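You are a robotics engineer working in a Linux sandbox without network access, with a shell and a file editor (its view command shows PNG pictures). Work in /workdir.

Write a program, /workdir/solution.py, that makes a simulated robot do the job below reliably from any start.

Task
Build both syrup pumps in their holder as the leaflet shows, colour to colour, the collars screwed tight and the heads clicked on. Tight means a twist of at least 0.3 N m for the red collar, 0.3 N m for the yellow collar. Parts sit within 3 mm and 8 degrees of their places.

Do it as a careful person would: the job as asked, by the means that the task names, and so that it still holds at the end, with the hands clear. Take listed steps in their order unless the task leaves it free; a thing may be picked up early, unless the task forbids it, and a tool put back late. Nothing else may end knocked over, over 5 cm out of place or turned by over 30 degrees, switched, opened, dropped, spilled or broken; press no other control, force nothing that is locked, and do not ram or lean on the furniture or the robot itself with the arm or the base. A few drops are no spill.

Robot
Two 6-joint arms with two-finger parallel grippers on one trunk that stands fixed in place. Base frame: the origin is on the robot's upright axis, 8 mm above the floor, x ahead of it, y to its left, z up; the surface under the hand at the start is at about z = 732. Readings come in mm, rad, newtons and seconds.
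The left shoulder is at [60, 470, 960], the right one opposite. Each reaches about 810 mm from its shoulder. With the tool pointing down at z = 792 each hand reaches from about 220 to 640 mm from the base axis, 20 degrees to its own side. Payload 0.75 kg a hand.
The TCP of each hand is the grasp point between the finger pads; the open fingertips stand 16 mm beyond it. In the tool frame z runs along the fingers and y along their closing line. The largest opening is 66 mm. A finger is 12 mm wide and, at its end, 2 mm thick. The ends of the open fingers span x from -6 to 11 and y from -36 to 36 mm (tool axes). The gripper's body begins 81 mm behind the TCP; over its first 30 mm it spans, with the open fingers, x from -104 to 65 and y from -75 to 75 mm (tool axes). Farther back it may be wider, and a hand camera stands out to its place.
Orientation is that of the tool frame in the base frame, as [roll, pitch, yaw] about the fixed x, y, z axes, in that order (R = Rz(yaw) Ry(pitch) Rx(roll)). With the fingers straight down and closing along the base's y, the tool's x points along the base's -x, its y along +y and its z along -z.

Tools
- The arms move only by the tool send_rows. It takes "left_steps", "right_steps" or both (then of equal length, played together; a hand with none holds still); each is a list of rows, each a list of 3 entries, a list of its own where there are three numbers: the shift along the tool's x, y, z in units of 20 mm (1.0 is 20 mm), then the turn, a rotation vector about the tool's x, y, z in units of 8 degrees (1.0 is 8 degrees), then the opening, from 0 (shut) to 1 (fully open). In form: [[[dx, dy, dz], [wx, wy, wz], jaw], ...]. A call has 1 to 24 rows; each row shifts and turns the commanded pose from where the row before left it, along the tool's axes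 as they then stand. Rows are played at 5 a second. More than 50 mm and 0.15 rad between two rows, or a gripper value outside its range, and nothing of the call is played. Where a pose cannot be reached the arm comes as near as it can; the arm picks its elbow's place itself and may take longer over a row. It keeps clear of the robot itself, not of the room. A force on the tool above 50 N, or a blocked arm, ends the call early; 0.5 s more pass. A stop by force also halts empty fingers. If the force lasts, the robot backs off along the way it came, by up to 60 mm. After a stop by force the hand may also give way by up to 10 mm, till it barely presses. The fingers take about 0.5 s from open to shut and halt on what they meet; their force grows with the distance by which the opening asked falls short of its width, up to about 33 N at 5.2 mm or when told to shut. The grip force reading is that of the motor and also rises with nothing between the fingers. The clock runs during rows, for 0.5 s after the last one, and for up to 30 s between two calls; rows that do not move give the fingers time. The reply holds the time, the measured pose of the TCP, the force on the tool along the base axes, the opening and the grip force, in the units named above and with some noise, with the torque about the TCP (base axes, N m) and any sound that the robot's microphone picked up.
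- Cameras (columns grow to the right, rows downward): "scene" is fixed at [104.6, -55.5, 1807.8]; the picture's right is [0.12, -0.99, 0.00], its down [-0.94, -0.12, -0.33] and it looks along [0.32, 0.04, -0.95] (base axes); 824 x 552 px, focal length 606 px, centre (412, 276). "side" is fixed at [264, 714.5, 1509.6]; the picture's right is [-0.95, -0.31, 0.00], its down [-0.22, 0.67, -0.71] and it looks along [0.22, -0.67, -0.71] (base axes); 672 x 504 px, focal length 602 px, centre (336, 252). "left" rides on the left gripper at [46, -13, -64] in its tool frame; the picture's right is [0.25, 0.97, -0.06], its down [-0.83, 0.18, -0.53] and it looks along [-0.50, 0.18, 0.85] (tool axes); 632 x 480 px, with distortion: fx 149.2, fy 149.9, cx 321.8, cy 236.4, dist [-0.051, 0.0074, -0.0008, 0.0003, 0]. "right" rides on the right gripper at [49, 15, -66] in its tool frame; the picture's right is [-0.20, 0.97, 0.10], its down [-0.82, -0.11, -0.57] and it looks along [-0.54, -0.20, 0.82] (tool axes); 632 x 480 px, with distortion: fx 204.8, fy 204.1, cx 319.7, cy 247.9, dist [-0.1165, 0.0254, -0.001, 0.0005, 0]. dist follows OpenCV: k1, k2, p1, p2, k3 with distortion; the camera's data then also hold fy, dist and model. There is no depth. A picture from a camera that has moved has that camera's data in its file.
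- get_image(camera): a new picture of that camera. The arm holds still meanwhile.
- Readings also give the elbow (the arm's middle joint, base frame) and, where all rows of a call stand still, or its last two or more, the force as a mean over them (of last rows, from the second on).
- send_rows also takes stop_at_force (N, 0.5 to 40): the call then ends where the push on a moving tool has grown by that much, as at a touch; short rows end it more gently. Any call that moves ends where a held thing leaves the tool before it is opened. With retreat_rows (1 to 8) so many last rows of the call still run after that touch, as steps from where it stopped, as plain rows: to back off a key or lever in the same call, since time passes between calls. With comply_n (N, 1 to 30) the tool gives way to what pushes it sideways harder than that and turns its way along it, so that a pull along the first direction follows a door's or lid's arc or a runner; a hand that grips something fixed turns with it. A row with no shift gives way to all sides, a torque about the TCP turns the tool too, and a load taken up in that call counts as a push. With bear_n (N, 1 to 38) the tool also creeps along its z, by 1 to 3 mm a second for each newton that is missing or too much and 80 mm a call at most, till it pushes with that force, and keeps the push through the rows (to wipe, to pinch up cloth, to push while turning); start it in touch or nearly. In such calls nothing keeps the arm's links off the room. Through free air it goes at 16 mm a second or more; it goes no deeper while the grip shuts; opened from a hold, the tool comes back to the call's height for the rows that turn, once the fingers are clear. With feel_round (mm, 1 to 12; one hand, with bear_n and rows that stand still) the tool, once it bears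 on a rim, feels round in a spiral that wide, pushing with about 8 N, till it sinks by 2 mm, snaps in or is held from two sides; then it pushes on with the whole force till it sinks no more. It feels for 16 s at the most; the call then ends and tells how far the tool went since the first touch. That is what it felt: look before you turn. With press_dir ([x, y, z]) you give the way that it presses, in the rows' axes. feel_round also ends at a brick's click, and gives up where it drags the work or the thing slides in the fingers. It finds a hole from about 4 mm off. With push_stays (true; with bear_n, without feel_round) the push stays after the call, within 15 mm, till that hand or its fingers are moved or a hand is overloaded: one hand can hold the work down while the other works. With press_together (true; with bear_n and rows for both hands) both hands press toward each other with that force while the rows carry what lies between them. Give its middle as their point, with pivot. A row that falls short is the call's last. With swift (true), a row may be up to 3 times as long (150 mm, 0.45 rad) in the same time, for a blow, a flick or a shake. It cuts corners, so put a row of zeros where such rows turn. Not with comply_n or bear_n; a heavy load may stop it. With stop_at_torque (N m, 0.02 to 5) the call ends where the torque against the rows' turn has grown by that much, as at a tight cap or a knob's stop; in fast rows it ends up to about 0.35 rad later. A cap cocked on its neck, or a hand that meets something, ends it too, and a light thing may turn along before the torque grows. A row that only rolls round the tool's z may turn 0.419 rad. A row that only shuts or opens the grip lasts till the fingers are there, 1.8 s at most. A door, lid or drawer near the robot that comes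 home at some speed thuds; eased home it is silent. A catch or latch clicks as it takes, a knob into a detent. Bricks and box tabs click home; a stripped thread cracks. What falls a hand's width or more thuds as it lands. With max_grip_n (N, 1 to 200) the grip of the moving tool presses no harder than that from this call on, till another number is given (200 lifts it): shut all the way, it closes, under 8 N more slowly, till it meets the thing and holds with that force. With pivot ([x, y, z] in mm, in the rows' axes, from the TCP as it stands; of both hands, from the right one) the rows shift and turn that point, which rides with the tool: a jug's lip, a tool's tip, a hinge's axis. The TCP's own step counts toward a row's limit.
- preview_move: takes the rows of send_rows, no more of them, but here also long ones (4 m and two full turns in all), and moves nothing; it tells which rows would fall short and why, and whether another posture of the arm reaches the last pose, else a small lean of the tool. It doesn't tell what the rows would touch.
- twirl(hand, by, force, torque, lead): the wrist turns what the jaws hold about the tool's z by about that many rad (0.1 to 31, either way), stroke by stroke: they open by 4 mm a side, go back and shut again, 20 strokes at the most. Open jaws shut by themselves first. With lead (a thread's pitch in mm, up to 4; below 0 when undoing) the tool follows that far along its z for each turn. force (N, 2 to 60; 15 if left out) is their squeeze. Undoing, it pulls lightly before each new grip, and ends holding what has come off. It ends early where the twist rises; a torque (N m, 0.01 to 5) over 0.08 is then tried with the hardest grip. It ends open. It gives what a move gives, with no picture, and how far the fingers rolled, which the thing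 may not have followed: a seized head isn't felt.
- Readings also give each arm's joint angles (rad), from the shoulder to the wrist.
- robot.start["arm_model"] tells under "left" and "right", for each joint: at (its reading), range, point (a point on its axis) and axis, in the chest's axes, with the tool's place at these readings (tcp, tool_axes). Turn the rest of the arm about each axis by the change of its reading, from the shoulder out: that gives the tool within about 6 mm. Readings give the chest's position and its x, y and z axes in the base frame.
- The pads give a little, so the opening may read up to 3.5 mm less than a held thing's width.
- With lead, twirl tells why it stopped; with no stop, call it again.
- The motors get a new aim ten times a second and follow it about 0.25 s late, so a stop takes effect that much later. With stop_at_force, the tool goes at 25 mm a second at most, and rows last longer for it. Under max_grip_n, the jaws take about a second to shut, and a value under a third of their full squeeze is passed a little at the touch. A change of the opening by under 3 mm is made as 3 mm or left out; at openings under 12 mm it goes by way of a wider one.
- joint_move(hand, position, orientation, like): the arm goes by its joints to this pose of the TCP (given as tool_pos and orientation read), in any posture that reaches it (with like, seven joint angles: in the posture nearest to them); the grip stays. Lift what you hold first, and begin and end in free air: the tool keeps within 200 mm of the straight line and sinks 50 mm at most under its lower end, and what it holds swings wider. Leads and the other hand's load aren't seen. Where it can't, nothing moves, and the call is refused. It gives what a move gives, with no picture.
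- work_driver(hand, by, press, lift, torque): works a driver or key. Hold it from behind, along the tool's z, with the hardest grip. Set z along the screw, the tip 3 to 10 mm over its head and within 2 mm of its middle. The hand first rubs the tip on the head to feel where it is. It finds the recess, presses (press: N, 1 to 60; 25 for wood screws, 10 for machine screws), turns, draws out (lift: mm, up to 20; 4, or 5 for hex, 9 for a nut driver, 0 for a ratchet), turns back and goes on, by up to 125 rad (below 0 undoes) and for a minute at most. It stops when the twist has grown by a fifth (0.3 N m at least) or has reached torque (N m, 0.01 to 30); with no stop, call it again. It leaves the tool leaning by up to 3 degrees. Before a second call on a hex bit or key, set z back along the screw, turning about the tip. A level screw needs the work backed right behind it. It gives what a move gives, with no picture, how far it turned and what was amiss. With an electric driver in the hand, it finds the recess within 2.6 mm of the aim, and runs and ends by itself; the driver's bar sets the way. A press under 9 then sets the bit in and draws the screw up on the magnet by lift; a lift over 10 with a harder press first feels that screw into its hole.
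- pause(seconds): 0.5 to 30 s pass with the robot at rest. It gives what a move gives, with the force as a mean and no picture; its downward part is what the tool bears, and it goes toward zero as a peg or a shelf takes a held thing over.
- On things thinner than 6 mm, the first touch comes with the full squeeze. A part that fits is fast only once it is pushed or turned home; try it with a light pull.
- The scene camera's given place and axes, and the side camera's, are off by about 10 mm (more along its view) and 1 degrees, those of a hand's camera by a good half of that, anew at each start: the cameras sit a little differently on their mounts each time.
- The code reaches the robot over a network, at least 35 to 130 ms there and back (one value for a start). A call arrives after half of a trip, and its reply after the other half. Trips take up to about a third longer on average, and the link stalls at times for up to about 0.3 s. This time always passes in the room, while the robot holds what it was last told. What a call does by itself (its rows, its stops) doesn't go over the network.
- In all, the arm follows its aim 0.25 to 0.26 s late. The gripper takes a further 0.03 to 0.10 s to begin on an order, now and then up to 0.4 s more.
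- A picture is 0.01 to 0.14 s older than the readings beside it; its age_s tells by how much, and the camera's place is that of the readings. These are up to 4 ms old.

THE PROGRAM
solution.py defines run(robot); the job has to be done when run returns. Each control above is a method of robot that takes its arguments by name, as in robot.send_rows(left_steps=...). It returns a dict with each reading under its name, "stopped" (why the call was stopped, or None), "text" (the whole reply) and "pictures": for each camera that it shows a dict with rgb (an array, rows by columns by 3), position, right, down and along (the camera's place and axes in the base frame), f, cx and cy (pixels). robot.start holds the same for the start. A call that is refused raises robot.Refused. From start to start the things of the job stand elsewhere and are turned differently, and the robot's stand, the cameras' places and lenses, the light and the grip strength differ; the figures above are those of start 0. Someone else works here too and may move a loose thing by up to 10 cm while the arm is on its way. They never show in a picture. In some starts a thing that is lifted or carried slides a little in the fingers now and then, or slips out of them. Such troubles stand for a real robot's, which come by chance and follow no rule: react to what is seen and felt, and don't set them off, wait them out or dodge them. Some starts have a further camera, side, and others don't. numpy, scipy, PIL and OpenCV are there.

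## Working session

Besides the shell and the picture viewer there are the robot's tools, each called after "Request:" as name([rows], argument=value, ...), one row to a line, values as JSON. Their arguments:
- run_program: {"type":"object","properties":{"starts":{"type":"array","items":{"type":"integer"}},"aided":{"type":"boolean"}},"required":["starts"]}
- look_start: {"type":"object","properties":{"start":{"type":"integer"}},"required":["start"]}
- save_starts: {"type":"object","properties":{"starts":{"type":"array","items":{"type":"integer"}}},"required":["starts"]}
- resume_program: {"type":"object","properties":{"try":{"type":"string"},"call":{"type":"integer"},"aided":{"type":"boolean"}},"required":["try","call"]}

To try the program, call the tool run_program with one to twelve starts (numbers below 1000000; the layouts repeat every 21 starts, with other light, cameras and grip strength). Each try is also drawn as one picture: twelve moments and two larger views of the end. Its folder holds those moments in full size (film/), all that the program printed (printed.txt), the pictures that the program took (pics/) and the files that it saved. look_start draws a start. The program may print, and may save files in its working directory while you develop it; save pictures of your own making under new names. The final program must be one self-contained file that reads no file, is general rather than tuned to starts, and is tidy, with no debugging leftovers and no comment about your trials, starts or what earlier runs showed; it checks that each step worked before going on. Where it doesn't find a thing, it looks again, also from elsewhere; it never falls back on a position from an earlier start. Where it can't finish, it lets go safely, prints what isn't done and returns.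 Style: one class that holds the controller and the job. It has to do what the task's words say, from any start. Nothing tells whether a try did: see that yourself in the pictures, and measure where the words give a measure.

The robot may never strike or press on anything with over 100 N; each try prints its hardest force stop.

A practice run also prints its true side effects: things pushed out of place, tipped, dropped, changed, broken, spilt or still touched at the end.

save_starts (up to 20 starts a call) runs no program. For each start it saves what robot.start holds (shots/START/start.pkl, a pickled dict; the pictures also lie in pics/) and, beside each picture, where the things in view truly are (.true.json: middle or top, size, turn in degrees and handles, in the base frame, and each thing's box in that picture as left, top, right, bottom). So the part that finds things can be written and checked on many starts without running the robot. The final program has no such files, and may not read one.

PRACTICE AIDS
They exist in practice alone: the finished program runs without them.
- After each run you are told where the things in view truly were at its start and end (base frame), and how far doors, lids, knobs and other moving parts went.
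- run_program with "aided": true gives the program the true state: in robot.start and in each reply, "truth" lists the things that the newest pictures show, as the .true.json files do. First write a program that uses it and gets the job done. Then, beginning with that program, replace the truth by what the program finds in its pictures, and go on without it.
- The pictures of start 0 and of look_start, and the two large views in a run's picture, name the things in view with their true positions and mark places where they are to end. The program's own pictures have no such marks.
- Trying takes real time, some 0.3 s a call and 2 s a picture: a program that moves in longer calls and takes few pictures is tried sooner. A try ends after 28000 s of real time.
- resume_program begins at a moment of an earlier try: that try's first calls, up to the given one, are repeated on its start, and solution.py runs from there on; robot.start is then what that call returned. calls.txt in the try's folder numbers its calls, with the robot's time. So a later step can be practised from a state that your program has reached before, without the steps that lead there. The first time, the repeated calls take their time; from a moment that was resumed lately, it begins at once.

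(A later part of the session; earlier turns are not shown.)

```bash
cd /workdir && cat src/10_geometry.py src/20_shapes.py
```

```text
"""Builds two syrup pumps in their holder.

The parts are found by drawing models of them into the pictures.  One Kalman filter holds the
parts' poses together with the errors of the arms and cameras, so every picture also calibrates
the robot.  Poses are 4x4 matrices in mm, in the base's axes with z = 0 on the table top.
"""
import itertools
from collections import namedtuple
from contextlib import suppress
from functools import lru_cache
from types import SimpleNamespace as Record

import cv2
import numpy as np
from scipy.linalg import block_diag
from scipy.spatial import ConvexHull, cKDTree
from scipy.spatial.transform import Rotation

F32 = np.float32
X, Y, Z = np.eye(3)
norm = np.linalg.norm


# ---------------------------------------------------------------- poses

def shift(*vector):
    pose = np.eye(4)
    pose[:3, 3] = np.ravel(vector)
    return pose


def turn(axis, angle):
    """Rotation about axis 0, 1 or 2; an array of angles gives an array of poses."""
    pose = np.tile(np.eye(4), np.shape(angle) + (1, 1))
    a, b = (axis + 1) % 3, (axis + 2) % 3
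    pose[..., a, a] = pose[..., b, b] = np.cos(angle)
    pose[..., b, a] = np.sin(angle)
    pose[..., a, b] = -np.sin(angle)
    return pose


def twist(six):
    pose = shift(six[:3])
    pose[:3, :3] = cv2.Rodrigues(np.asarray(six[3:6], float))[0]
    return pose


def untwist(pose):
    return np.r_[pose[:3, 3], Rotation.from_matrix(pose[:3, :3]).as_rotvec()]


def inverse(pose):
    return np.linalg.inv(pose)


def apply(pose, points):
    points = np.asarray(points, float)
    if points.ndim == 1:
        return pose[..., :3, :3] @ points + pose[..., :3, 3]
    return points @ np.swapaxes(pose[..., :3, :3], -1, -2) + pose[..., None, :3, 3]


def adjoint(pose):
    """Carries a small twist from a frame into that frame's parent."""
    x, y, z = pose[:3, 3]
    out = np.zeros((6, 6))
    out[:3, :3] = out[3:, 3:] = pose[:3, :3]
    out[:3, 3:] = np.array([[0, -z, y], [z, 0, -x], [-y, x, 0]]) @ pose[:3, :3]
    return out


def between(start, end, shares):
    """Poses along the straight way from start to end."""
    step = untwist(inverse(start) @ end)
    return np.array([start @ twist(step * share) for share in shares])


def yaw_of(pose):
    return np.arctan2(pose[1, 0] - pose[0, 1], pose[0, 0] + pose[1, 1])


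def wrap(angle, period=2 * np.pi):
    return (angle + period / 2) % period - period / 2


def corners(low, high):
    return np.array(list(itertools.product(*zip(low, high))), float)


# ---------------------------------------------------------------- arm kinematics

SHOULDERS = {'left': (60, 470, 960), 'right': (60, -470, 960)}
UPPER_ARM, FOREARM, WRIST_TO_TCP = (59.55, 0, 300), 300, 199.7
DOWN = turn(1, np.pi)
FLANGE = shift(WRIST_TO_TCP, 0, 0) @ turn(1, np.pi / 2)
JOINTS = [(np.eye(4), 2), (np.eye(4), 1), (shift(UPPER_ARM) @ turn(1, -np.pi / 2), 1),
          (shift(FOREARM, 0, 0), 0), (np.eye(4), 1), (np.eye(4), 0)]
JOINT_LOW = np.array([-2.0, -1.2, 0.4, -2.8, 0.14, -2.8])    # short of stops and singularities
JOINT_HIGH = np.array([2.0, 1.22, 2.8, 2.8, 2.08, 2.8])
STIFFNESS = np.array([43, 300, 400, 10, 37, 10.4]) * 1000    # N mm per rad
PAD = np.array([3.5, 0, 11])                                 # where the fingers hold, tool frame


def link_poses(joints):
    """The six links and the tool, from the shoulder, for one posture or an array of them."""
    poses = [np.eye(4)]
    for k, (offset, axis) in enumerate(JOINTS):
        poses.append(poses[-1] @ offset @ turn(axis, joints[..., k]))
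    return poses[1:] + [poses[-1] @ FLANGE]


def solve_joints(tool):
    """Elbow-up joint angles for tool poses given from the shoulder."""
    x, y, z = np.moveaxis(apply(tool, -WRIST_TO_TCP * Z), -1, 0)
    upper, lean = norm(UPPER_ARM), np.arctan2(UPPER_ARM[0], UPPER_ARM[2])
    span = np.clip(np.sqrt(x * x + y * y + z * z), 50, upper + FOREARM - 0.01)
    waist = np.arctan2(y, x)
    shoulder = (np.arctan2(np.hypot(x, y), z) - lean
                - np.arccos((upper ** 2 + span ** 2 - FOREARM ** 2) / (2 * upper * span)))
    elbow = lean + np.arccos((span ** 2 - upper ** 2 - FOREARM ** 2) / (2 * upper * FOREARM))
    rest = turn(1, np.pi / 2 - shoulder - elbow) @ turn(2, -waist) @ tool @ inverse(FLANGE)
    return np.stack([waist, shoulder, elbow, np.arctan2(rest[..., 1, 0], -rest[..., 2, 0]),
                     np.arccos(np.clip(rest[..., 0, 0], -1, 1)),
                     np.arctan2(rest[..., 0, 1], rest[..., 0, 2])], -1)


def jacobian(joints, point):
    """Shift of a point of the tool and turn of the tool for each joint, in the base's axes."""
    poses = link_poses(joints)
    spot = apply(poses[-1], point)
    return np.array([np.r_[np.cross(pose[:3, axis], spot - pose[:3, 3]), pose[:3, axis]]
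                     for pose, (_, axis) in zip(poses, JOINTS)]).T


def sharpened(joints, tool, lever):
    """Rounded joint readings improved by a tool pose whose turns count as at this lever."""
    now, weights = link_poses(joints)[-1], np.repeat((1, lever), 3)
    rates = weights[:, None] * jacobian(joints, np.zeros(3))
    error = weights * np.r_[(tool - now)[:3, 3], untwist(tool @ inverse(now))[3:]]
    return joints + np.linalg.solve(rates.T @ rates + 100 ** 2 * np.eye(6), rates.T @ error)


def joint_lag(joints, way):
    """How far each soft joint trails its command, by weight and by friction against its way."""
    poses = link_poses(joints)
    masses = [(1, 0.8, 0.7 * np.array(UPPER_ARM)), (2, 0.85, 180 * X), (5, 0.7, 90 * X + 8 * Z)]
    load = np.array([sum(np.cross(apply(poses[link], at) - poses[k][:3, 3], -0.00981 * kg * Z)
                         @ poses[k][:3, axis] for link, kg, at in masses if link >= k)
                     for k, (_, axis) in enumerate(JOINTS)])
    friction = np.array([1.6, 3.4 + 1.4 * abs(load[1]), 7.5, 2.4, 4.0, 2.0])
    return (friction * way - load * [0, 2.95, 1.8, 15, 5, 0]) / 1000


def paced(path, step):
    """Resamples a joint path into rows of at most step mm that start and end gently."""
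    path = np.array(path)
    tools = link_poses(path)[-1]
    lengths = np.maximum.reduce([norm(np.diff(tools[:, :3, 3], axis=0), axis=1),
                                 230 * norm(np.diff(tools[:, :3, :3], axis=0), axis=(1, 2)),
                                 200 * abs(np.diff(path, axis=0)).max(1)])
    along = np.r_[0, np.cumsum(lengths + 1e-6)]
    for count in itertools.count(1):
        rows = np.arange(count)
        steps = np.minimum(np.minimum(5 + 9 * rows, 1.5 + 3.5 * rows[::-1] ** 1.6), step)
        if steps.sum() >= along[-1]:
            marks = np.cumsum(steps) / steps.sum() * along[-1]
            return list(np.array([np.interp(marks, along, angles) for angles in path.T]).T)


def attitude(heading, tilt):
    """Tool pose about its pads: fingers down, leaning by tilt so that they point to heading."""
    return turn(2, heading) @ turn(1, -np.asarray(tilt)) @ DOWN @ shift(-PAD)


# ---------------------------------------------------------------- models of the things

PAINT = {'white': (200, 200, 195), 'milk': (185, 188, 178), 'red': (190, 35, 60),
         'yellow': (205, 170, 20), 'black': (42, 42, 46), 'hole': (20, 20, 20),
         'steel': (160, 164, 168), 'blue': (45, 90, 185), 'wood': (165, 125, 80),
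         'grey': (150, 154, 154), 'robot': (38, 38, 40)}
TABLE_PAINT = np.array([83., 95, 107])
COLOURS = ('red', 'yellow')


def hull(points, paint, pose=np.eye(4)):
    points = apply(pose, points)
    planes = np.unique(ConvexHull(points).equations.round(4) + 0.0, axis=0)
    return Record(form='hull', planes=planes.astype(F32), pose=np.eye(4), points=points,
                  paint=paint)


def block(low, high, paint, pose=np.eye(4)):
    return hull(corners(low, high), paint, pose)


def tube(radius, bottom, top, paint, bore=0, pose=np.eye(4)):
    rim = [(1.08 * radius * np.cos(a), 1.08 * radius * np.sin(a), z)
           for a in np.arange(8) * np.pi / 4 for z in (bottom, top)]
    return Record(form='tube', radius=radius, bore=bore, bottom=bottom, top=top, pose=pose,
                  points=apply(pose, rim), paint=paint)


def sphere(radius, paint):
    return Record(form='sphere', radius=radius, pose=shift(radius * Z), paint=paint,
                  points=tube(radius, 0, 2 * radius, paint).points)


def holder_solids(left_colour):
    solids = [block((-39.6, -94.1, 0), (39.6, 94.1, 3.6), 'grey'),
              block((-11.7, -116, 0), (11.7, 116, 2), 'grey')]
    for colour in COLOURS:
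        y = 50 if colour == left_colour else -50
        solids += [block((26, -29.4, 3.6), (29.4, 29.4, 35), 'grey',
                         shift(y * Y) @ turn(2, k * np.pi / 2)) for k in range(4)]
        solids.append(block((-29.7, y - 26.7, 8.2), (-29.4, y + 26.7, 28.9), colour))
    return solids


@lru_cache(None)
def model(kind, colour=None):
    """The solids of a thing at its nominal size, standing on its origin."""
    if kind == 'holder':
        solids = holder_solids(colour)
    elif kind == 'leaflet':
        solids = [block((0, -222, z), (4, 222, z + 31), 'white', turn(1, 0.52))
                  for z in range(0, 310, 31)]
    elif kind == 'rack':
        solids = [block((-115, -35, 0), (115, 35, 9.8), 'wood'),
                  tube(4, 10, 20, 'wood', 0, shift(85 * X)),
                  tube(5, 10, 18, 'wood', 0, shift(30 * X)),
                  tube(13, 10, 18, 'wood', 10, shift(-25 * X)),
                  tube(11, 10, 34, 'wood', 5, shift(-85 * X))]
    elif kind == 'bottle':
        shoulder = np.r_[corners((-25, -25, 73.1), (25, 25, 75.6)),
                         corners((-14, -14, 78), (14, 14, 78.4))]
        solids = [block((-25, -25, 0), (25, 25, 34.4), 'white'),
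                  block((-25, -25, 34.4), (25, 25, 73.1), colour), hull(shoulder, 'white'),
                  tube(15.9, 76, 94, 'white', 12.7), tube(12.7, 76, 78.6, 'hole')]
    elif kind == 'barrel':
        solids = [tube(3.9, 0, 35.3, 'milk'), tube(11.7, 35.3, 86.2, 'milk', 9.8),
                  tube(15.5, 86.2, 88.2, 'milk', 9.8), tube(12, 88.2, 98, 'milk', 9.8),
                  hull(np.r_[tube(3.7, 29, 30, 'milk').points,
                             tube(11, 35.5, 36, 'milk').points], 'milk')]
    elif kind == 'ball':
        solids = [sphere(6, 'blue')]
    elif kind == 'spring':
        solids = [tube(7.9, 0, 29.5, 'steel', 6.5)]
    elif kind == 'plunger':
        solids = [tube(8.4, 0, 12.4, 'black'), tube(4.9, 12.4, 42.3, 'black'),
                  tube(3.5, 42.3, 52, 'black')]
    elif kind == 'collar':
        solids = [tube(20.1, 0, 15, colour, 16.6), tube(20.1, 15, 17.3, colour, 12.8),
                  tube(15.5, 17.3, 28, colour, 12.8), tube(13, 25, 28, colour),
                  tube(5.2, 24.9, 28.1, 'hole')]
    elif kind == 'head':
        spout = shift(15.6 * Z) @ turn(1, -np.pi / 2)
        solids = [tube(10.5, 0, 13, colour), tube(14, 13, 20, colour), tube(12.4, 20, 22, colour),
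                  tube(3.5, 10, 32.5, colour, 0, spout),
                  tube(3.5, 0, 9, colour, 0, spout @ shift(31.5 * Z) @ turn(1, -0.62))]
    elif kind == 'finger':
        solids = [hull(np.r_[corners((-1.5, 0, 15.7), (8.5, 1.7, 15.8)),
                             corners((-25.1, 6.5, -50), (21.5, 31, -49.9))] * (1, colour, 1),
                       'robot')]
    elif kind == 'knuckle':
        solids = [hull(np.r_[corners((-18, 3, -28), (19, 24, -27.9)),
                             corners((-27, 4, -80), (31, 34, -42))] * (1, colour, 1), 'robot')]
    elif kind == 'palm':
        solids = [block((-38, -75, -111), (38, 75, -78), 'robot'),
                  block((-115, -27, -150), (-30, 27, -103), 'robot'),
                  block((-38, -38, -235), (38, 38, -111), 'robot')]
    elif kind == 'camera':
        solids = [block((-28, -16, -38), (21, 16, -4), 'robot')]
    elif kind == 'forearm':
        solids = [block((-40, -42, -42), (FOREARM, 42, 42), 'robot')]
    else:
        raise ValueError(kind)
    points = np.vstack([solid.points for solid in solids])
    middle = (points.min(0) + points.max(0)) / 2
    return Record(solids=solids, middle=middle, radius=norm(points - middle, axis=1).max(),
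                  box=corners(points.min(0), points.max(0)))


def chords(points, count):
    """Points along all straight lines between the given ones."""
    first, second = np.triu_indices(len(points), 1)
    share = np.linspace(0, 1, count)[:, None, None]
    return (points[first] * share + points[second] * (1 - share)).reshape(-1, 3)


@lru_cache(None)
def skin(kind, colour=None):
    """A thinned cloud of points over a model, its corners included."""
    shape = model(kind, colour)
    points = np.vstack([solid.points for solid in shape.solids]
                       + [chords(solid.points, 13) for solid in shape.solids])
    cell = np.clip(shape.radius / 4, 4, 30)
    keep = np.unique(np.round(points / cell), axis=0, return_index=True)[1]
    return points[np.union1d(keep, np.arange(len(shape.solids[0].points)))]
```

```bash
cd /workdir && cat src/40_estimate.py src/45_find.py
```

```text
class PumpBuilder:
    """The controller and the job."""

    def __init__(self, robot):
        self.robot = robot
        self.clicked = False
        self.scale = 1.0
        self.cover = np.array([[0.05 ** 2]])
        self.nodes = []
        self.things = []
        self.missing = [
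            self.add_node(np.eye(4), np.zeros(6), kind=kind, arm=None, pump=None,
                          colour=colour if looks.hue is None or kind == 'holder' else None)
            for kind, looks in LOOKS.items()
            for colour in COLOURS[:1 if kind in ('holder', 'leaflet') else 2]]
        self.lenses = {}
        self.mounts = {}
        self.stand = self.add_node(shift(-738 * Z), [0, 0, 9, 0, 0, 0])
        self.arms = {hand: self.make_arm(hand) for hand in SHOULDERS}
        self.take_readings(robot.start)
        for name in ('scene', *SHOULDERS):
            picture = (robot.start['pictures'].get(name)
                       or robot.get_image(camera=name)['pictures'][name])
            self.lenses[name] = make_lens(picture)
            if name in self.arms:
                pose, spread = inverse(self.arms[name].read) @ given_pose(picture), (5, 0.01)
            else:
                pose, spread = given_pose(picture), (11, 0.018)
            self.mounts[name] = self.add_node(pose, np.repeat(spread, 3), given=pose)

    def make_arm(self, hand):
        errors = [self.add_node(np.eye(4), np.r_[[5 if k == 0 else 0.6] * 3,
                                                 0.003 + 0.04 * np.eye(3)[axis]])
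                  for k, (_, axis) in enumerate(JOINTS)]
        return Record(hand=hand, side=np.sign(SHOULDERS[hand][1]), errors=errors, held=None,
                      command=None, aim=None, trim=np.zeros(6), way=np.zeros(6), opening=66)

    def take_readings(self, reply):
        self.reply = reply
        self.clicked |= 'snap' in reply['text'].partition('heard')[2]
        for hand, arm in self.arms.items():
            arm.read = shift(reply[f'{hand}_tool_pos'])
            arm.read[:3, :3] = Rotation.from_euler('xyz', reply[f'{hand}_orientation']).as_matrix()
            angles = np.delete(reply[f'{hand}_joint angles'], 2)
            angles[[0, 3, 5]] *= -arm.side
            arm.joints = sharpened(angles, inverse(shift(SHOULDERS[hand])) @ arm.read, 150)
            arm.width = reply[f'{hand}_grip_width']
            arm.force = np.array(reply[f'{hand}_contact_force'])
            arm.torque = np.array(reply[f'{hand}_wrist_torque'])

    # ------------------------------------------------------------ the filter

    def add_node(self, pose, spread, **fields):
        """A pose that the filter estimates; its error is a twist in its own frame."""
        count = len(self.cover)
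        self.cover = np.pad(self.cover, (0, 6))
        node = Record(slot=slice(count, count + 6), pose=pose, **fields)
        self.cover[node.slot, node.slot] = np.diag(np.square(spread))
        self.nodes.append(node)
        return node

    def put(self, thing, pose, shifts, turns):
        """Starts a thing's estimate afresh."""
        thing.pose = pose
        self.cover[thing.slot] = self.cover[:, thing.slot] = 0
        self.loosen([thing], shifts, turns)

    def loosen(self, things, shifts, turns, about=None):
        """Lets things have moved as one, about the first one's foot or in the frame given."""
        about = shift(self.pose_of(things[0])[:3, 3]) if about is None else about
        carry = np.zeros((len(self.cover), 6))
        for thing in things:
            carry[thing.slot] = adjoint(inverse(self.pose_of(thing)) @ about)
        spread = np.r_[np.broadcast_to(shifts, 3), np.broadcast_to(turns, 3)]
        self.cover += carry * spread ** 2 @ carry.T

    def remember(self):
        return self.scale, self.cover.copy(), [node.pose for node in self.nodes]

    def recall(self, state):
        self.scale, self.cover = state[0], state[1].copy()
        for node, pose in zip(self.nodes, state[2]):
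            node.pose = pose

    def follow(self, links):
        """The pose at the end of a chain of fixed poses and nodes, and its rates by the state."""
        pose, rates = np.eye(4), np.zeros((6, len(self.cover)))
        for link in links:
            if isinstance(link, Record):
                pose = pose @ link.pose
                rates[:, link.slot] = adjoint(pose)
            else:
                pose = pose @ link
        return pose, rates

    def arm_chain(self, arm, joints=None):
        if arm is None:
            return []
        links = [self.stand, shift(SHOULDERS[arm.hand])]
        for (offset, axis), error, angle in zip(JOINTS, arm.errors,
                                                arm.joints if joints is None else joints):
            links += [offset, error, turn(axis, angle)]
        return links + [FLANGE]

    def tool(self, arm, joints=None):
        """Where the tool truly is at these joint readings, or at the present ones."""
        return self.follow(self.arm_chain(arm, joints))[0]

    def pose_of(self, thing):
        return thing.pose if thing.arm is None else self.tool(thing.arm) @ thing.pose

    def hand_over(self, thing, arm):
        """From now on the thing rides with this arm, or with none."""
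        pose, rates = self.follow(self.arm_chain(thing.arm) + [thing])
        parent, parent_rates = self.follow(self.arm_chain(arm))
        change = np.eye(len(self.cover))
        change[thing.slot] = adjoint(inverse(pose)) @ (rates - parent_rates)
        self.cover = change @ self.cover @ change.T
        if thing.arm:
            thing.arm.held = None
        thing.pose, thing.arm = inverse(parent) @ pose, arm
        if arm:
            arm.held = thing

    def nudge(self, step):
        self.scale *= 1 + step[0]
        for node in self.nodes:
            node.pose = node.pose @ twist(step[node.slot])

    # ------------------------------------------------------------ looking

    def snap(self, camera):
        picture = self.robot.get_image(camera=camera)['pictures'][camera]
        if camera in self.arms:
            tool = given_pose(picture) @ inverse(self.mounts[camera].given)
            self.arms[camera].joints = sharpened(self.arms[camera].joints,
                                                 inverse(shift(SHOULDERS[camera])) @ tool, 1500)
        view = Record(camera=camera, lens=self.lenses[camera],
                      joints={hand: arm.joints for hand, arm in self.arms.items()},
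                      widths={hand: arm.width for hand, arm in self.arms.items()})
        view.image, view.table = develop(picture['rgb'], view.lens, self.camera_pose(view))
        view.hues = classify(view.image, view.table)
        return view

    def camera_pose(self, view):
        return self.follow(self.camera_chain(view))[0]

    def camera_chain(self, view):
        arm = self.arms.get(view.camera)
        carrier = self.arm_chain(arm, view.joints[arm.hand]) if arm else [self.stand]
        return carrier + [self.mounts[view.camera]]

    def hand_pieces(self, arm, width):
        """(kind, side, pose in the tool's frame) of the pieces of a hand."""
        return [(kind, side, shift(side * width / 2 * Y))
                for kind in ('finger', 'knuckle') for side in (1, -1)] + [
            ('palm', None, np.eye(4)), ('camera', None, shift(self.mounts[arm.hand].pose[:3, 3]))]

    def robot_pieces(self, view):
        pieces = []
        for hand, arm in self.arms.items():
            links = link_poses(view.joints[hand])
            listed = self.hand_pieces(arm, view.widths[hand])
            listed.append(('forearm', None, inverse(links[-1]) @ links[2]))
            pieces += [Record(slot=(hand, kind, side), kind=kind, colour=side, pose=pose, arm=arm)
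                       for kind, side, pose in listed[:4 if hand == view.camera else None]]
        return pieces

    def sight(self, view, wanted, whole=False):
        """Draws what a view should show; gives the drawing and the wanted things' outlines."""
        camera, camera_rates = self.follow(self.camera_chain(view))
        to_camera = inverse(camera)
        carriers = {hand: self.follow(self.arm_chain(arm, view.joints[hand]))
                    for hand, arm in self.arms.items()}
        others = [thing for thing in self.things + self.robot_pieces(view)
                  if all(thing.slot != one.slot for one in wanted)]
        items = [(model(thing.kind, thing.colour),
                  to_camera @ (carriers[thing.arm.hand][0] if thing.arm else np.eye(4))
                  @ thing.pose, self.size_of(thing)) for thing in wanted + others]
        boxes = np.array([pixel_box(view.lens, apply(pose, size * shape.box), 10)
                          for shape, pose, size in items[:len(wanted)]]
                         + [((0, 0), view.lens.size * whole)])
        boxes = boxes[(boxes[:, 1] - boxes[:, 0]).min(1) > 14]
        if not len(boxes):
            return None, []
        drawing = draw(view, items, camera[2, :3], boxes[:, 0].min(0), boxes[:, 1].max(0))
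        seen = []
        for index, outline in enumerate(outlines(view.lens, drawing, len(wanted))):
            if outline is None or outline.length < 14:
                continue
            thing = wanted[index]
            carrier, rates = carriers[thing.arm.hand] if thing.arm else self.follow([])
            if isinstance(thing.slot, slice):
                rates = rates + self.follow([carrier, thing])[1]
            grows = np.eye(1, len(self.cover)) * (thing.kind in SCALED)
            outline.rates = np.r_[adjoint(to_camera) @ (rates - camera_rates), grows]
            outline.play = np.zeros((7, 12))
            for k, (hand, arm) in enumerate(self.arms.items()):
                share = (thing.arm is arm) - (view.camera == hand)
                outline.play[:6, 6 * k:6 * k + 6] = (adjoint(to_camera @ carriers[hand][0])
                                                     * ARM_PLAY * share)
            outline.thing, outline.index, outline.origin = thing, index, items[index][1][:3, 3]
            outline.drawing = drawing
            outline.zoom = view.lens.focal[0] / outline.points[:, 2].mean()
            seen.append(outline)
        return drawing, seen

    def size_of(self, thing):
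        return self.scale if thing.kind in SCALED else 1

    def expected_spread(self, seen):
        rates = np.vstack([outline.rates for outline in seen])
        play = np.vstack([outline.play for outline in seen])
        return rates, rates @ self.cover @ rates.T + play @ play.T

    def coarse_shifts(self, view, seen):
        """The shift of each outline in the picture, as far as they agree with each other."""
        rates = block_diag(*[pixel_rates(view.lens, np.tile(outline.points.mean(0), (2, 1)),
                                         np.eye(2), outline.origin) for outline in seen])
        spread = rates @ self.expected_spread(seen)[1] @ rates.T
        widths = np.sqrt(np.diag(spread).reshape(-1, 2).max(1))
        spread += np.diag(np.repeat(1 + np.minimum(0.2 * widths, 2), 2) ** 2)
        options = [likely_shifts(view.image, outline, int(min(3 * width + 4, 64)))
                   for outline, width in zip(seen, widths)]
        return agreeing_shifts(options, spread,
                               [np.clip(outline.length / 4, 15, 40) for outline in seen])

    def absorb(self, view, wanted):
        """Fits the state to a view.  Gives the outlines in sight, each with its score (0 to 1)."""
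        drawing, seen = self.sight(view, wanted)
        shifts = self.coarse_shifts(view, seen) if seen else {}
        results = {outline.index: outline for outline in seen}
        for outline in seen:
            outline.score = 0
        offsets = {seen[k].index: offset for k, offset in shifts.items()}
        total, shrink = np.zeros(len(self.cover)), 0
        for reach in (4, 3, 3, 2.5, 2.5, 2.5):
            seen = [outline for outline in seen if outline.index in offsets]
            if not seen:
                self.nudge(-total)
                return list(results.values())
            for outline in seen:
                outline.offsets, outline.quality, outline.strength = edge_offsets(
                    view.image, drawing, outline, offsets[outline.index],
                    reach * np.clip(outline.zoom, 1, 3 if reach > 3 else 1.5))
                outline.guess = outline.normals @ offsets[outline.index]
                results[outline.index] = outline
            estimate, shrink, moved = self.fit_edges(view, seen, total)
            self.nudge(estimate - total)
            total = estimate
            if moved < 1.2:
                break
            offsets = {outline.index: np.zeros(2) for outline in seen}
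            drawing, seen = self.sight(view, wanted)
        self.cover -= (shrink + shrink.T) / 2
        matched = [outline for outline in results.values() if outline.score]
        unmatched = [outline.thing for outline in results.values() if not outline.score]
        if matched and unmatched and reach < 4:
            return matched + self.absorb(view, unmatched)
        return list(results.values())

    def fit_edges(self, view, seen, total):
        """One robust Kalman step: the state's change, its covariance's, and the pixels moved."""
        rates, spread = self.expected_spread(seen)
        so_far = (rates @ total).reshape(-1, 7)
        for outline in seen:
            outward = ((outline.pixels - outline.pixels.mean(0)) * outline.normals).sum(1)
            outline.rows = pixel_rates(view.lens, outline.points, outline.normals, outline.origin)
            outline.noise = np.hypot(0.45, 0.35 * outline.zoom)
            outline.biases = outline.noise * np.c_[0.35 * outline.normals, 0.6 * np.sign(outward)]
            outline.misfit = outline.offsets - outline.guess
        for softness in (4, 2.5, 1.6, 1.3):
            blocks, pulls = [], []
            for outline, done in zip(seen, so_far):
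                weights = (outline.quality * outline.strength / outline.noise ** 2
                           / (1 + (outline.misfit / softness / outline.noise) ** 2) ** 2
                           * min(outline.length / 4, 60) / len(outline.pixels))
                if softness < 2:
                    weights = weights * np.clip((outline.score - 0.2) / 0.25, 0, 1) ** 2
                weighted = outline.biases.T * weights
                outline.unbias = outline.biases @ np.linalg.solve(
                    weighted @ outline.biases + np.eye(3), weighted)
                weighted = (outline.rows - outline.unbias @ outline.rows).T * weights
                blocks.append(weighted @ outline.rows)
                pulls.append(weighted @ (outline.offsets + outline.rows @ done))
            information = block_diag(*blocks)
            blend = inverse(np.eye(len(spread)) + information @ spread)
            pull = blend @ np.concatenate(pulls)
            moved = 0
            for outline, change in zip(seen, (spread @ pull).reshape(-1, 7) - so_far):
                left = outline.offsets - outline.rows @ change
                outline.misfit = left - outline.unbias @ left
                outline.score = np.average(
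                    outline.quality * np.exp(-0.5 * (left / (2 * outline.noise)) ** 2),
                    weights=outline.strength)
                moved = max(moved, np.percentile(abs(outline.rows @ change), 90))
        gain = self.cover @ rates.T
        return gain @ pull, gain @ blend @ information @ gain.T, moved


    # ------------------------------------------------------------ finding

    def calibrate(self, views):
        """Fits a hand's first views.  They can lock on wrongly, so each gets a turn to lead."""
        start, best_score, best = self.remember(), -1, None
        for lead in range(len(views)):
            self.recall(start)
            scores = [outline.score for view in views[lead:] + views[:lead]
                      for outline in self.absorb(view, self.landmarks() + self.fingers(view))
                      if outline.thing.kind != 'finger']
            if sum(scores) / (len(scores) + 1) > best_score:
                best_score, best = sum(scores) / (len(scores) + 1), self.remember()
            if best_score > 0.62:
                break
        self.recall(best)

    def landmarks(self):
        return [thing for thing in self.things if thing.kind != 'leaflet'
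                and not (thing.pump and thing.kind in ('ball', 'spring'))]

    def fingers(self, view):
        return [piece for piece in self.robot_pieces(view)
                if piece.kind == 'finger' and piece.arm.hand == view.camera]

    def forget(self, thing):
        if thing.arm:
            self.hand_over(thing, None)
        thing.pump = None
        self.things.remove(thing)
        self.missing = sorted(self.missing + [thing], key=lambda one: one.slot.start)

    def search(self, views, things):
        """Looks for missing things in the parts of these views that nothing known explains."""
        for view in views:
            view.hues %= EXPLAINED
            self.explain(view, self.sight(view, [], whole=True)[0])
        for thing in things:
            self.things.append(thing)
            (self.missing if self.find(thing, views) else self.things).remove(thing)

    def explain(self, view, drawing):
        if drawing is not None:
            drawn, seen = self.hues_of(view, drawing)
            for hue in range(HUES.index('table')):
                near = cv2.dilate(np.uint8(drawn == hue), np.ones((7, 7)))
                seen[(seen == hue) & (near > 0)] += EXPLAINED

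    def hues_of(self, view, drawing):
        (x, y), (height, width) = drawing.low, drawing.image.shape[:2]
        return classify(drawing.image, view.table), view.hues[y:y + height, x:x + width]

    def likeness(self, view, outline):
        """The share of a thing's drawn pixels that are seen in their hue."""
        drawn, seen = self.hues_of(view, outline.drawing)
        own = outline.drawing.owner[::FINE, ::FINE] == outline.index
        return ((drawn == seen) + 0.6 * (drawn + EXPLAINED == seen))[own].sum() / max(own.sum(), 1)

    def find(self, thing, views):
        """Tries the likely poses of a thing, and keeps the one that the views bear out best."""
        start, best_score, best = self.remember(), 0.27 if len(views) > 1 else 0.55, None
        reach = 5 + model(thing.kind, thing.colour).radius / 8
        for pose in self.likely_poses(thing, views):
            if thing.kind == 'leaflet':                      # only an obstacle, of no known size
                thing.pose = pose
                return 1
            if best_score > 0.6 and norm((pose - best[0])[:2, 3]) > 60:
                continue
            lean = 0.004 if abs(pose[2, 2]) > 0.5 else 0.05
            self.put(thing, pose, (reach, reach, 0.4 + 20 * lean), (lean, lean, 0.15))
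            handicap = 0.06 * (pose[2, 2] < 0.5)
            score = self.confirm(thing, views, best_score + handicap, min(len(views), 2)) - handicap
            if score > best_score and not self.overlaps(thing):
                best_score, best = score, (pose, self.remember())
            self.recall(start)
        if best is None:
            return 0
        self.recall(best[1])
        for view in views:
            self.explain(view, self.sight(view, [thing])[0])
        return best_score

    def confirm(self, thing, views, needed=0, least_views=0.4):
        """Fits a thing to the views, the best first, as long as its mean score can still do."""
        total = weight = 0
        for view in sorted(views, key=lambda view: -self.worth(view, thing)):
            for outline in self.absorb(view, [thing]):
                share = min(outline.length / 40, 1)
                total += share * outline.score * np.sqrt(self.likeness(view, outline))
                weight += share
            if total + 0.7 < needed * weight:
                break
        return total / max(weight, least_views)

    def middle_of(self, thing):
        return apply(self.pose_of(thing),
                     self.size_of(thing) * model(thing.kind, thing.colour).middle)

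    def overlaps(self, thing):
        return any(norm(self.middle_of(thing) - self.middle_of(other)) < 11
                   for other in self.things if other is not thing and other.kind in PARTS)

    def worth(self, view, thing):
        """How large a view shows a thing; little if its hue isn't there."""
        spot = apply(self.pose_of(thing), LOOKS[thing.kind].height * self.scale * Z)
        camera = self.camera_pose(view)
        hue = self.hues_at(view, spot[None, None])[0, 0]
        there = hue == HUES.index(LOOKS[thing.kind].hue or thing.colour)
        return (hue != UNSEEN) * (0.3 + there) * view.lens.focal[0] / norm(spot - camera[:3, 3])

    def hues_at(self, view, points):
        """The hues in which a view shows an array of points; UNSEEN outside the picture."""
        local = apply(inverse(self.camera_pose(view)), points)
        return cv2.remap(view.hues, project(view.lens, local).astype(F32), None, cv2.INTER_NEAREST,
                         borderValue=UNSEEN)

    def ground(self, thing):
        """The height at which a thing would rest in each cell of the search grid."""
        heights = np.zeros(GRID.shape[:2], F32)
        for base in self.all_of('holder') + self.all_of('rack') if thing.kind in PARTS else ():
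            solids = model(base.kind, base.colour).solids
            for solid in solids[:2 if (base.kind, thing.kind) == ('rack', 'ball') else 1]:
                cloud = apply(base.pose, self.scale * solid.points)
                fill(heights, (cloud[:, :2] - GRID[0, 0]) / GRID_CELL,
                     self.scale * solid.points[:, 2].max())
        return heights

    def search_area(self, thing):
        if thing.kind == 'holder' or not self.all_of('holder'):
            return (abs(GRID - (520, 0)) < (160, 400)).all(-1)

        def within(frame, low, high):
            local = (GRID - frame[:2, 3]) @ frame[:2, :2]
            return ((local > low) & (local < high)).all(-1)

        if thing.kind == 'leaflet':
            return within(self.table_frame(), (150, -500), (420, 500))
        area = within(self.table_frame(), (-400, -700), (400, 700)) & (GRID[..., 0] > 212)
        for leaflet in self.all_of('leaflet'):
            area &= ~within(leaflet.pose, (25, -240), (400, 240))
        return area

    def table_frame(self):
        holder = self.all_of('holder')[0].pose
        return shift(holder[:3, 3]) @ turn(2, wrap(yaw_of(holder), np.pi))

    def resting(self, thing, pitch):
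        """The pose in which a thing rests over the origin at a pitch."""
        shape, size = model(thing.kind, thing.colour), self.size_of(thing)
        rest = turn(1, np.radians(pitch)) @ shift(-size * shape.middle)
        lowest = min(apply(rest, size * solid.points)[:, 2].min() for solid in shape.solids)
        rest[2, 3] -= lowest / (1.08 if pitch % 180 and thing.kind != 'bottle' else 1)
        return rest

    def likely_poses(self, thing, views):
        """Poses at which the views agree that the thing's hue fills its footprint."""
        looks, shape, size = LOOKS[thing.kind], model(thing.kind, thing.colour), self.size_of(thing)
        ground, area, ranked = self.ground(thing), self.search_area(thing), []
        for pitch in looks.rests[:len(views)]:
            rest = self.resting(thing, pitch)
            points = np.dstack([GRID, ground + apply(rest, looks.height * size * Z)[2]])
            hues = np.array([self.hues_at(view, points) for view in views])
            asked = (hues < UNSEEN).sum(0) + 0.3 * (hues > UNSEEN).sum(0)
            share = F32((hues == HUES.index(looks.hue or thing.colour)).sum(0)
                        / np.maximum(asked, 0.7 + 0.3 * len(views)))
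            poses = turn(2, np.radians(range(0, 360, 20) if pitch % 180 else looks.yaws)) @ rest
            votes = area * np.array([cv2.filter2D(share, -1, footprint_filter(
                [apply(pose, size * solid.points) for solid in shape.solids])) for pose in poses])
            for _ in range(4):
                cell = np.unravel_index(votes.max(0).argmax(), area.shape)
                here = votes[:, cell[0], cell[1]]
                ranked += [(here[k], shift(*GRID[cell], ground[cell]) @ poses[k])
                           for k in np.argsort(-here)[:5 if thing.kind == 'bottle' else 3]]
                votes[:, norm(GRID - GRID[cell], axis=2) < 0.5 * shape.radius + 10] = 0
        ranked.sort(key=lambda entry: -entry[0])
        return [pose for vote, pose in ranked if vote > max(0.06, 0.35 * ranked[0][0])]
```

```bash
cd /workdir && cat src/50_motion.py src/55_look.py
```

```text
    # ------------------------------------------------------------ moving

    def shoulder(self, arm):
        return self.stand.pose @ shift(SHOULDERS[arm.hand]) @ arm.errors[0].pose

    def postures(self, arm, tools):
        """Rough joint angles for an array of tool poses, and which of them are in easy reach."""
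        joints = solve_joints(inverse(self.shoulder(arm)) @ tools)
        joints[..., 1:] -= [error.pose[(axis + 2) % 3, (axis + 1) % 3]
                            for error, (_, axis) in zip(arm.errors, JOINTS)][1:]
        return joints, ((joints > JOINT_LOW) & (joints < JOINT_HIGH)).all(-1)

    def joints_for(self, arm, tool):
        """The joint readings at which the tool truly has this pose."""
        joints = goal = self.postures(arm, tool)[0]
        for _ in range(4):
            joints = joints + wrap(goal - self.postures(arm, self.tool(arm, joints))[0])
        return joints

    def take_command(self, arm):
        """Rows count from the last command; this makes it a known one without moving the arm."""
        arm.aim, arm.way, arm.trim = arm.joints, np.zeros(6), np.zeros(6)
        arm.command = link_poses(arm.aim + joint_lag(arm.aim, arm.way))[-1]
        self.take_readings(self.robot.joint_move(
            hand=arm.hand, position=(arm.command[:3, 3] + SHOULDERS[arm.hand]).tolist(),
            orientation=Rotation.from_matrix(arm.command[:3, :3]).as_euler('xyz').tolist()))

    def play(self, arm, path, **options):
        """Sends the arm through joint readings, one row each, making up for its lag."""
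        for start in range(0, len(path), 24):
            rows = []
            for joints in path[start:start + 24]:
                change = joints - arm.aim
                arm.aim, arm.way = joints, np.where(abs(change) > 2e-4, np.sign(change), arm.way)
                command = link_poses(joints + joint_lag(joints, arm.way) + arm.trim)[-1]
                step, arm.command = untwist(inverse(arm.command) @ command), command
                rows.append([(step[:3] / 20).tolist(), (step[3:] / np.radians(8)).tolist(),
                             float(arm.opening / 66)])
            self.take_readings(self.robot.send_rows(**{f'{arm.hand}_steps': rows}, **options))
            stopped = self.reply['stopped']
            if stopped:
                self.take_command(arm)
                raise RuntimeError(stopped)

    def set_jaws(self, arm, opening, **options):
        arm.opening = np.clip(opening, 0, 66)
        self.play(arm, [arm.aim], **options)

    def line(self, arm, start, end, step):
        gap = untwist(inverse(start) @ end)
        count = int(np.ceil(max(norm(gap[:3]), 250 * norm(gap[3:]), 0.01) / step))
        return [self.joints_for(arm, pose)
                for pose in between(start, end, np.arange(1, count + 1) / count)]

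    def glide(self, arm, tool, step=5):
        """A straight move that eases to its end."""
        path = [arm.aim] + self.line(arm, self.tool(arm, arm.aim), tool, 8)
        self.play(arm, paced(path, step))

    def correct(self, arm, point, gains):
        """Trims the command by shares of how far a point of the tool is off its aim."""
        error = apply(self.tool(arm, arm.aim), point) - apply(self.tool(arm), point)
        step = np.linalg.solve(jacobian(arm.joints, point),
                               np.r_[np.clip(error, -6, 6) * gains, 0, 0, 0])
        if abs(step[0]) > 6e-4:
            arm.way[0] = np.sign(step[0])
        arm.trim = arm.trim + step

    def sink(self, arm, tool, point=PAD):
        """Goes on down to a pose, making up for the error that the way down has left so far."""
        self.correct(arm, point, (0.8, 0.8, 0.9))
        return self.glide(arm, tool, 7)

    def settle(self, arm, tool, point=PAD, tolerance=0.6):
        """Corrects the command until a point of the tool is right over where it should be."""
        tool = shift((apply(self.tool(arm, arm.aim), point) - apply(tool, point)) * Z) @ tool
        for _ in range(4):
            if norm((apply(tool, point) - apply(self.tool(arm), point))[:2]) < tolerance:
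                break
            self.correct(arm, point, (0.9, 0.9, 0))
            arm.aim = self.joints_for(arm, tool)
            self.play(arm, [arm.aim])

    def travel(self, arm, tool, opening=66):
        """Moves through free air to a pose, over the things and clear of the other arm."""
        path = self.route(arm, tool)
        if path is None:
            self.rest(self.other(arm))
            path = self.route(arm, tool)
        if path is None:
            raise RuntimeError(f'the {arm.hand} arm finds no free way')
        if not arm.held:
            arm.opening = min(opening, 66)
        arm.trim = arm.trim * 0.3
        self.play(arm, paced(path, 24 if arm.held else 36))

    def other(self, arm):
        return self.arms['left' if arm.hand == 'right' else 'right']

    def rest(self, arm):
        home = shift(270, 500 * arm.side, 290) @ attitude(0, 0.1)
        path = self.route(arm, home)
        if path is not None and norm(self.tool(arm)[:3, 3] - home[:3, 3]) > 30:
            self.play(arm, paced(path, 24 if arm.held else 36))

    # ------------------------------------------------------------ planning

    def relief(self, ignore=(), planned=()):
        """A height map of what stands on the table, widened by each of the margins."""
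        clouds = [PLATFORM] + [
            apply(thing.pose, self.size_of(thing) * solid.points)
            for thing in (*self.things, *planned) if thing.arm is None and thing not in ignore
            for solid in model(thing.kind, thing.colour).solids]
        clouds += [apply(holder.pose, corners((-900, 740 * side, 0), (900, 1500 * side, 900)))
                   for holder in self.all_of('holder') for side in (1, -1)]
        heights = np.zeros(MAP_SIZE[::-1], np.int16)
        for cloud in sorted(clouds, key=lambda points: points[:, 2].max()):
            fill(heights, (cloud[:, :2] - MAP_CORNER) / MAP_CELL, round(cloud[:, 2].max()))
        layers = [heights]
        for growth in np.diff(MARGINS) // MAP_CELL:
            disc = cv2.getStructuringElement(cv2.MORPH_ELLIPSE, (2 * growth + 1,) * 2)
            layers.append(cv2.dilate(layers[-1], disc))
        return np.dstack(layers)

    def all_of(self, kind):
        return [thing for thing in self.things if thing.kind == kind]

    def clouds(self, arm, tools, width, loaded=False):
        """Points of the fingers (with their load) and of the rest of the arm at tool poses."""
        pieces = [apply(pose, skin(kind, side))
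                  for kind, side, pose in self.hand_pieces(arm, width)]
        load = [apply(arm.held.pose, self.scale * skin(arm.held.kind, arm.held.colour))
                ] if loaded and arm.held else []
        forearms = self.shoulder(arm) @ link_poses(self.postures(arm, tools)[0])[2]
        return (apply(tools, np.vstack(pieces[:2] + load)),
                np.concatenate([apply(tools, np.vstack(pieces[2:])),
                                apply(forearms, skin('forearm'))], -2))

    def clearance(self, arm, tools, width, relief, loaded=False):
        """The sideways room around the arm at tool poses; negative where it collides."""
        fingers, body = self.clouds(arm, tools, width, loaded)
        return np.minimum(room_around(relief, fingers + Z), room_around(relief, body - 4 * Z) - 2)

    def gap_to_other(self, arm, tools, others=None):
        other = self.other(arm)
        theirs = self.clouds(other, self.tool(other) if others is None else others, 66, True)
        mine = self.clouds(arm, tools, 66, True)
        tree = cKDTree(np.concatenate(theirs, -2).reshape(-1, 3))
        return tree.query(np.concatenate(mine, -2), distance_upper_bound=80)[0].min(-1)

    def route(self, arm, goal):
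        """Joint readings along the lowest way to a pose that leaves room, or None."""
        start, relief = self.tool(arm, arm.aim), self.relief()
        ends, width = np.array([start, goal]), arm.width if arm.held else 66
        least_gap = min(45, self.gap_to_other(arm, start) - 3)
        end_room = np.minimum(self.clearance(arm, ends, width, relief, True), 16)
        best_room, best = -1, None
        for level in (0, 130, 180, 230, 280, 340):
            rises = np.maximum(level - ends[:, 2, 3], 0)
            tops = [self.raised(arm, pose, rise) for pose, rise in zip(ends, rises)]
            first, last = (self.joints_for(arm, pose) for pose in tops)
            across = np.linspace(first, last, int(abs(last - first).max() / 0.04) + 2)
            up, down = self.line(arm, start, tops[0], 20), self.line(arm, tops[1], goal, 20)
            path = np.array([arm.aim, *up, *across, *down])
            tools = np.array([self.tool(arm, joints) for joints in path])
            if (abs(np.diff(path, axis=0)).max() > 0.5
                    or self.gap_to_other(arm, tools).min() < least_gap):
                continue
            to_ends = norm(tools[:, None, :3, 3] - ends[:, :3, 3], axis=2)
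            tools[:, 2, 3] -= np.minimum(to_ends.min(1) / 3, 20)
            wanted = np.minimum((end_room + to_ends / 4).min(1) - 7, 20)
            spare = (self.clearance(arm, tools, width, relief, True) - wanted).min()
            if spare >= 0:
                return path
            if spare + 12 > best_room:
                best_room, best = spare + 12, path
        return best

    def raised(self, arm, tool, rise):
        """The pose lifted, and drawn toward the shoulder as far as the reach asks for."""
        inward = (self.shoulder(arm)[:3, 3] - tool[:3, 3]) * (1, 1, 0)
        options = np.array([shift(rise * (Z + pull * inward / norm(inward))) @ tool
                            for pull in (0, 0.15, 0.3, 0.5, 0.8)])
        return options[np.argmax(self.postures(arm, options)[0][:, 2] > JOINT_LOW[2])]

    def merits(self, arm, tools, width, relief, rise, allowed=True):
        """How good each tool pose is to work at, coming down by rise; -inf where it won't do."""
        joints, usable = self.postures(arm, tools)
        above, usable_above = self.postures(arm, shift(rise * Z) @ tools)
        usable &= usable_above & (tools[..., 2, 2] < -0.1) & allowed
        room = np.full(usable.shape, -1.0)
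        room[usable] = self.clearance(arm, tools[usable], width, relief)
        elbow, wrist = np.moveaxis(np.minimum(joints, above)[..., [2, 4]], -1, 0)
        merit = (-12 / np.maximum(room + 1, 1) - 100 * np.maximum(joints[..., 1] - 1.08, 0) ** 2
                 - 8 * np.maximum(1 - elbow, 0) ** 2 - 8 * np.maximum(0.65 - wrist, 0) ** 2
                 - 0.3 * joints[..., 3] ** 2 - 0.1 * joints[..., 5] ** 2
                 - 3 * (1 + tools[..., 2, 2]))
        return np.where(room >= 0, merit, -np.inf)


    # ------------------------------------------------------------ looking round

    def survey(self):
        """Calibrates both arms on the bold things, and finds everything on the table."""
        for arm in self.arms.values():
            self.take_command(arm)
        self.withdraw()
        views = [self.snap('scene')]
        self.search(views, [thing for thing in self.missing if thing.colour or thing.kind == 'rack'])
        for arm in self.arms.values():
            for x, y, z, heading, tilt in SURVEY:
                self.travel(arm, shift(x, y * arm.side, z)
                            @ attitude(np.radians(heading * arm.side), np.radians(tilt)))
                views.append(self.snap(arm.hand))
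            self.rest(arm)
            self.calibrate(views[-len(SURVEY):])
        for thing in list(self.things):
            self.forget(thing)
        self.search(views, list(self.missing))
        if self.missing:
            self.search(views + self.sweep(TABLE_SPOTS), list(self.missing))
        if not self.all_of('holder'):
            raise LookupError('the holder is not to be seen')
        self.read_labels(views)

    def read_labels(self, views):
        """Sees which pocket of the holder bears which colour."""
        holder = self.all_of('holder')[0]
        labels = apply(holder.pose, self.scale * np.array(
            [[(-29.7, side * y, z) for y in range(28, 73, 4) for z in (11, 18, 26)]
             for side in (1, -1)]))
        hues = np.hstack([self.hues_at(view, labels) % EXPLAINED for view in views])
        holder.colour = max(COLOURS, key=lambda one: (hues == HUES.index(one)).sum(1) @ (1, -1))

    def vantage(self, arm, point, stances, liking, keep_off=None):
        """Takes a hand's camera to look at a point, if it can; liking rates the headings.

        A stance is the distance, the slope of the line of sight and the tool's tilt.
        """
        eye = self.mounts[arm.hand].pose[:3, 3]
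        tools = np.array([shift(point) @ attitude(HEADINGS, np.radians(slope))
                          @ shift(PAD - distance * Z) @ turn(1, np.radians(slope - tilt))
                          @ shift(-eye) for distance, slope, tilt in stances])
        merits = self.merits(arm, shift(-15 * Z) @ tools, 66, self.relief(), 15)
        merits += liking + 3 * (1 + tools[..., 2, 2]) - 0.25 * np.arange(len(stances))[:, None]
        for k in np.argsort(-merits.ravel())[:np.sum(merits > -9)]:
            tool = tools.reshape(-1, 4, 4)[k]
            if (keep_off is None or self.gap_to_other(arm, tool, keep_off) > 55
                    and self.route(arm, tool) is not None):
                self.travel(arm, tool)
                return True
        return False

    def watch(self, arm, point, tools):
        """Brings the other hand to look on from the side while this one moves through poses."""
        heading = np.arctan2(*(tools[0][1::-1, 2] - tools[0][1::-1, 0]))
        stances = [(distance, slope, slope + 8) for distance in (150, 190, 240, 300, 400)
                   for slope in (60, 50, 38)]
        self.vantage(self.other(arm), point, stances, -2 * np.cos(HEADINGS - heading) ** 2,
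                     np.array(tools))

    def sweep(self, spots):
        """Fresh views of these spots on the table, from changing sides."""
        self.withdraw()
        views = [self.snap('scene')]
        stances = [(distance, slope, slope + 15) for distance in (270, 340) for slope in (15, 30, 45)]
        for arm in self.arms.values():
            for k, spot in enumerate(spot for spot in spots if (spot[1] > 0) == (arm.side > 0)):
                if self.vantage(arm, np.r_[spot, 0], stances, 2 * np.cos(HEADINGS - 2.4 * k)):
                    views.append(self.snap(arm.hand))
                    self.absorb(views[-1], self.landmarks())
            self.rest(arm)
        return views

    def look_for(self, thing):
        """Finds a missing thing: round where it was last, else on the whole table."""
        ring = [thing.pose[:2, 3] + 70 * np.array([np.cos(a), np.sin(a)]) for a in HEADINGS[::7]]
        views = []
        for spots in (ring, TABLE_SPOTS, TABLE_SPOTS[::-1] + 60):
            views += self.sweep(spots)
            self.search(views, list(self.missing))
            if thing in self.things:
                return
        raise LookupError(f'a {thing.kind} is not to be found')

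    def look(self, thing, *arms):
        """Updates the state from these hands' cameras; tells how well they show the thing."""
        views = [self.snap(arm.hand) for arm in arms]
        for view in views:
            self.absorb(view, [one for one in self.landmarks() if one is not thing])
        start, best_score, best = self.remember(), -1, None
        for slack in (0.4, 1.5, 4):
            self.recall(start)
            self.loosen([thing], 0, (0, 0, 0.05 * slack * (PARTS[thing.kind].period > 10)),
                        self.pose_of(thing))
            if thing.arm:
                self.loosen([thing], slack * np.array([1, 0.3, 1]),
                            slack * np.array([0.008, 0.04, 0.008]), self.tool(thing.arm) @ shift(PAD))
            else:
                self.loosen([thing], slack * np.array([1, 1, 1 if thing.pump else 0.1]),
                            slack * np.array([0.005, 0.005, 0.02]))
            score = self.confirm(thing, views)
            if score > max(best_score + 0.06, 0.2) or best is None:
                best_score, best = score, self.remember()
            if score > 0.65:
                break
        self.recall(best)
        return best_score

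    def check_held(self, arm):
        """Sees from both hands how the held thing sits in the fingers."""
        if not self.grips(arm):
            raise RuntimeError(f'the {arm.held.kind} is not between the fingers')
        if self.look(arm.held, self.other(arm), arm) < SEEN:
            raise RuntimeError(f'the {arm.held.kind} has shifted in the fingers')
```

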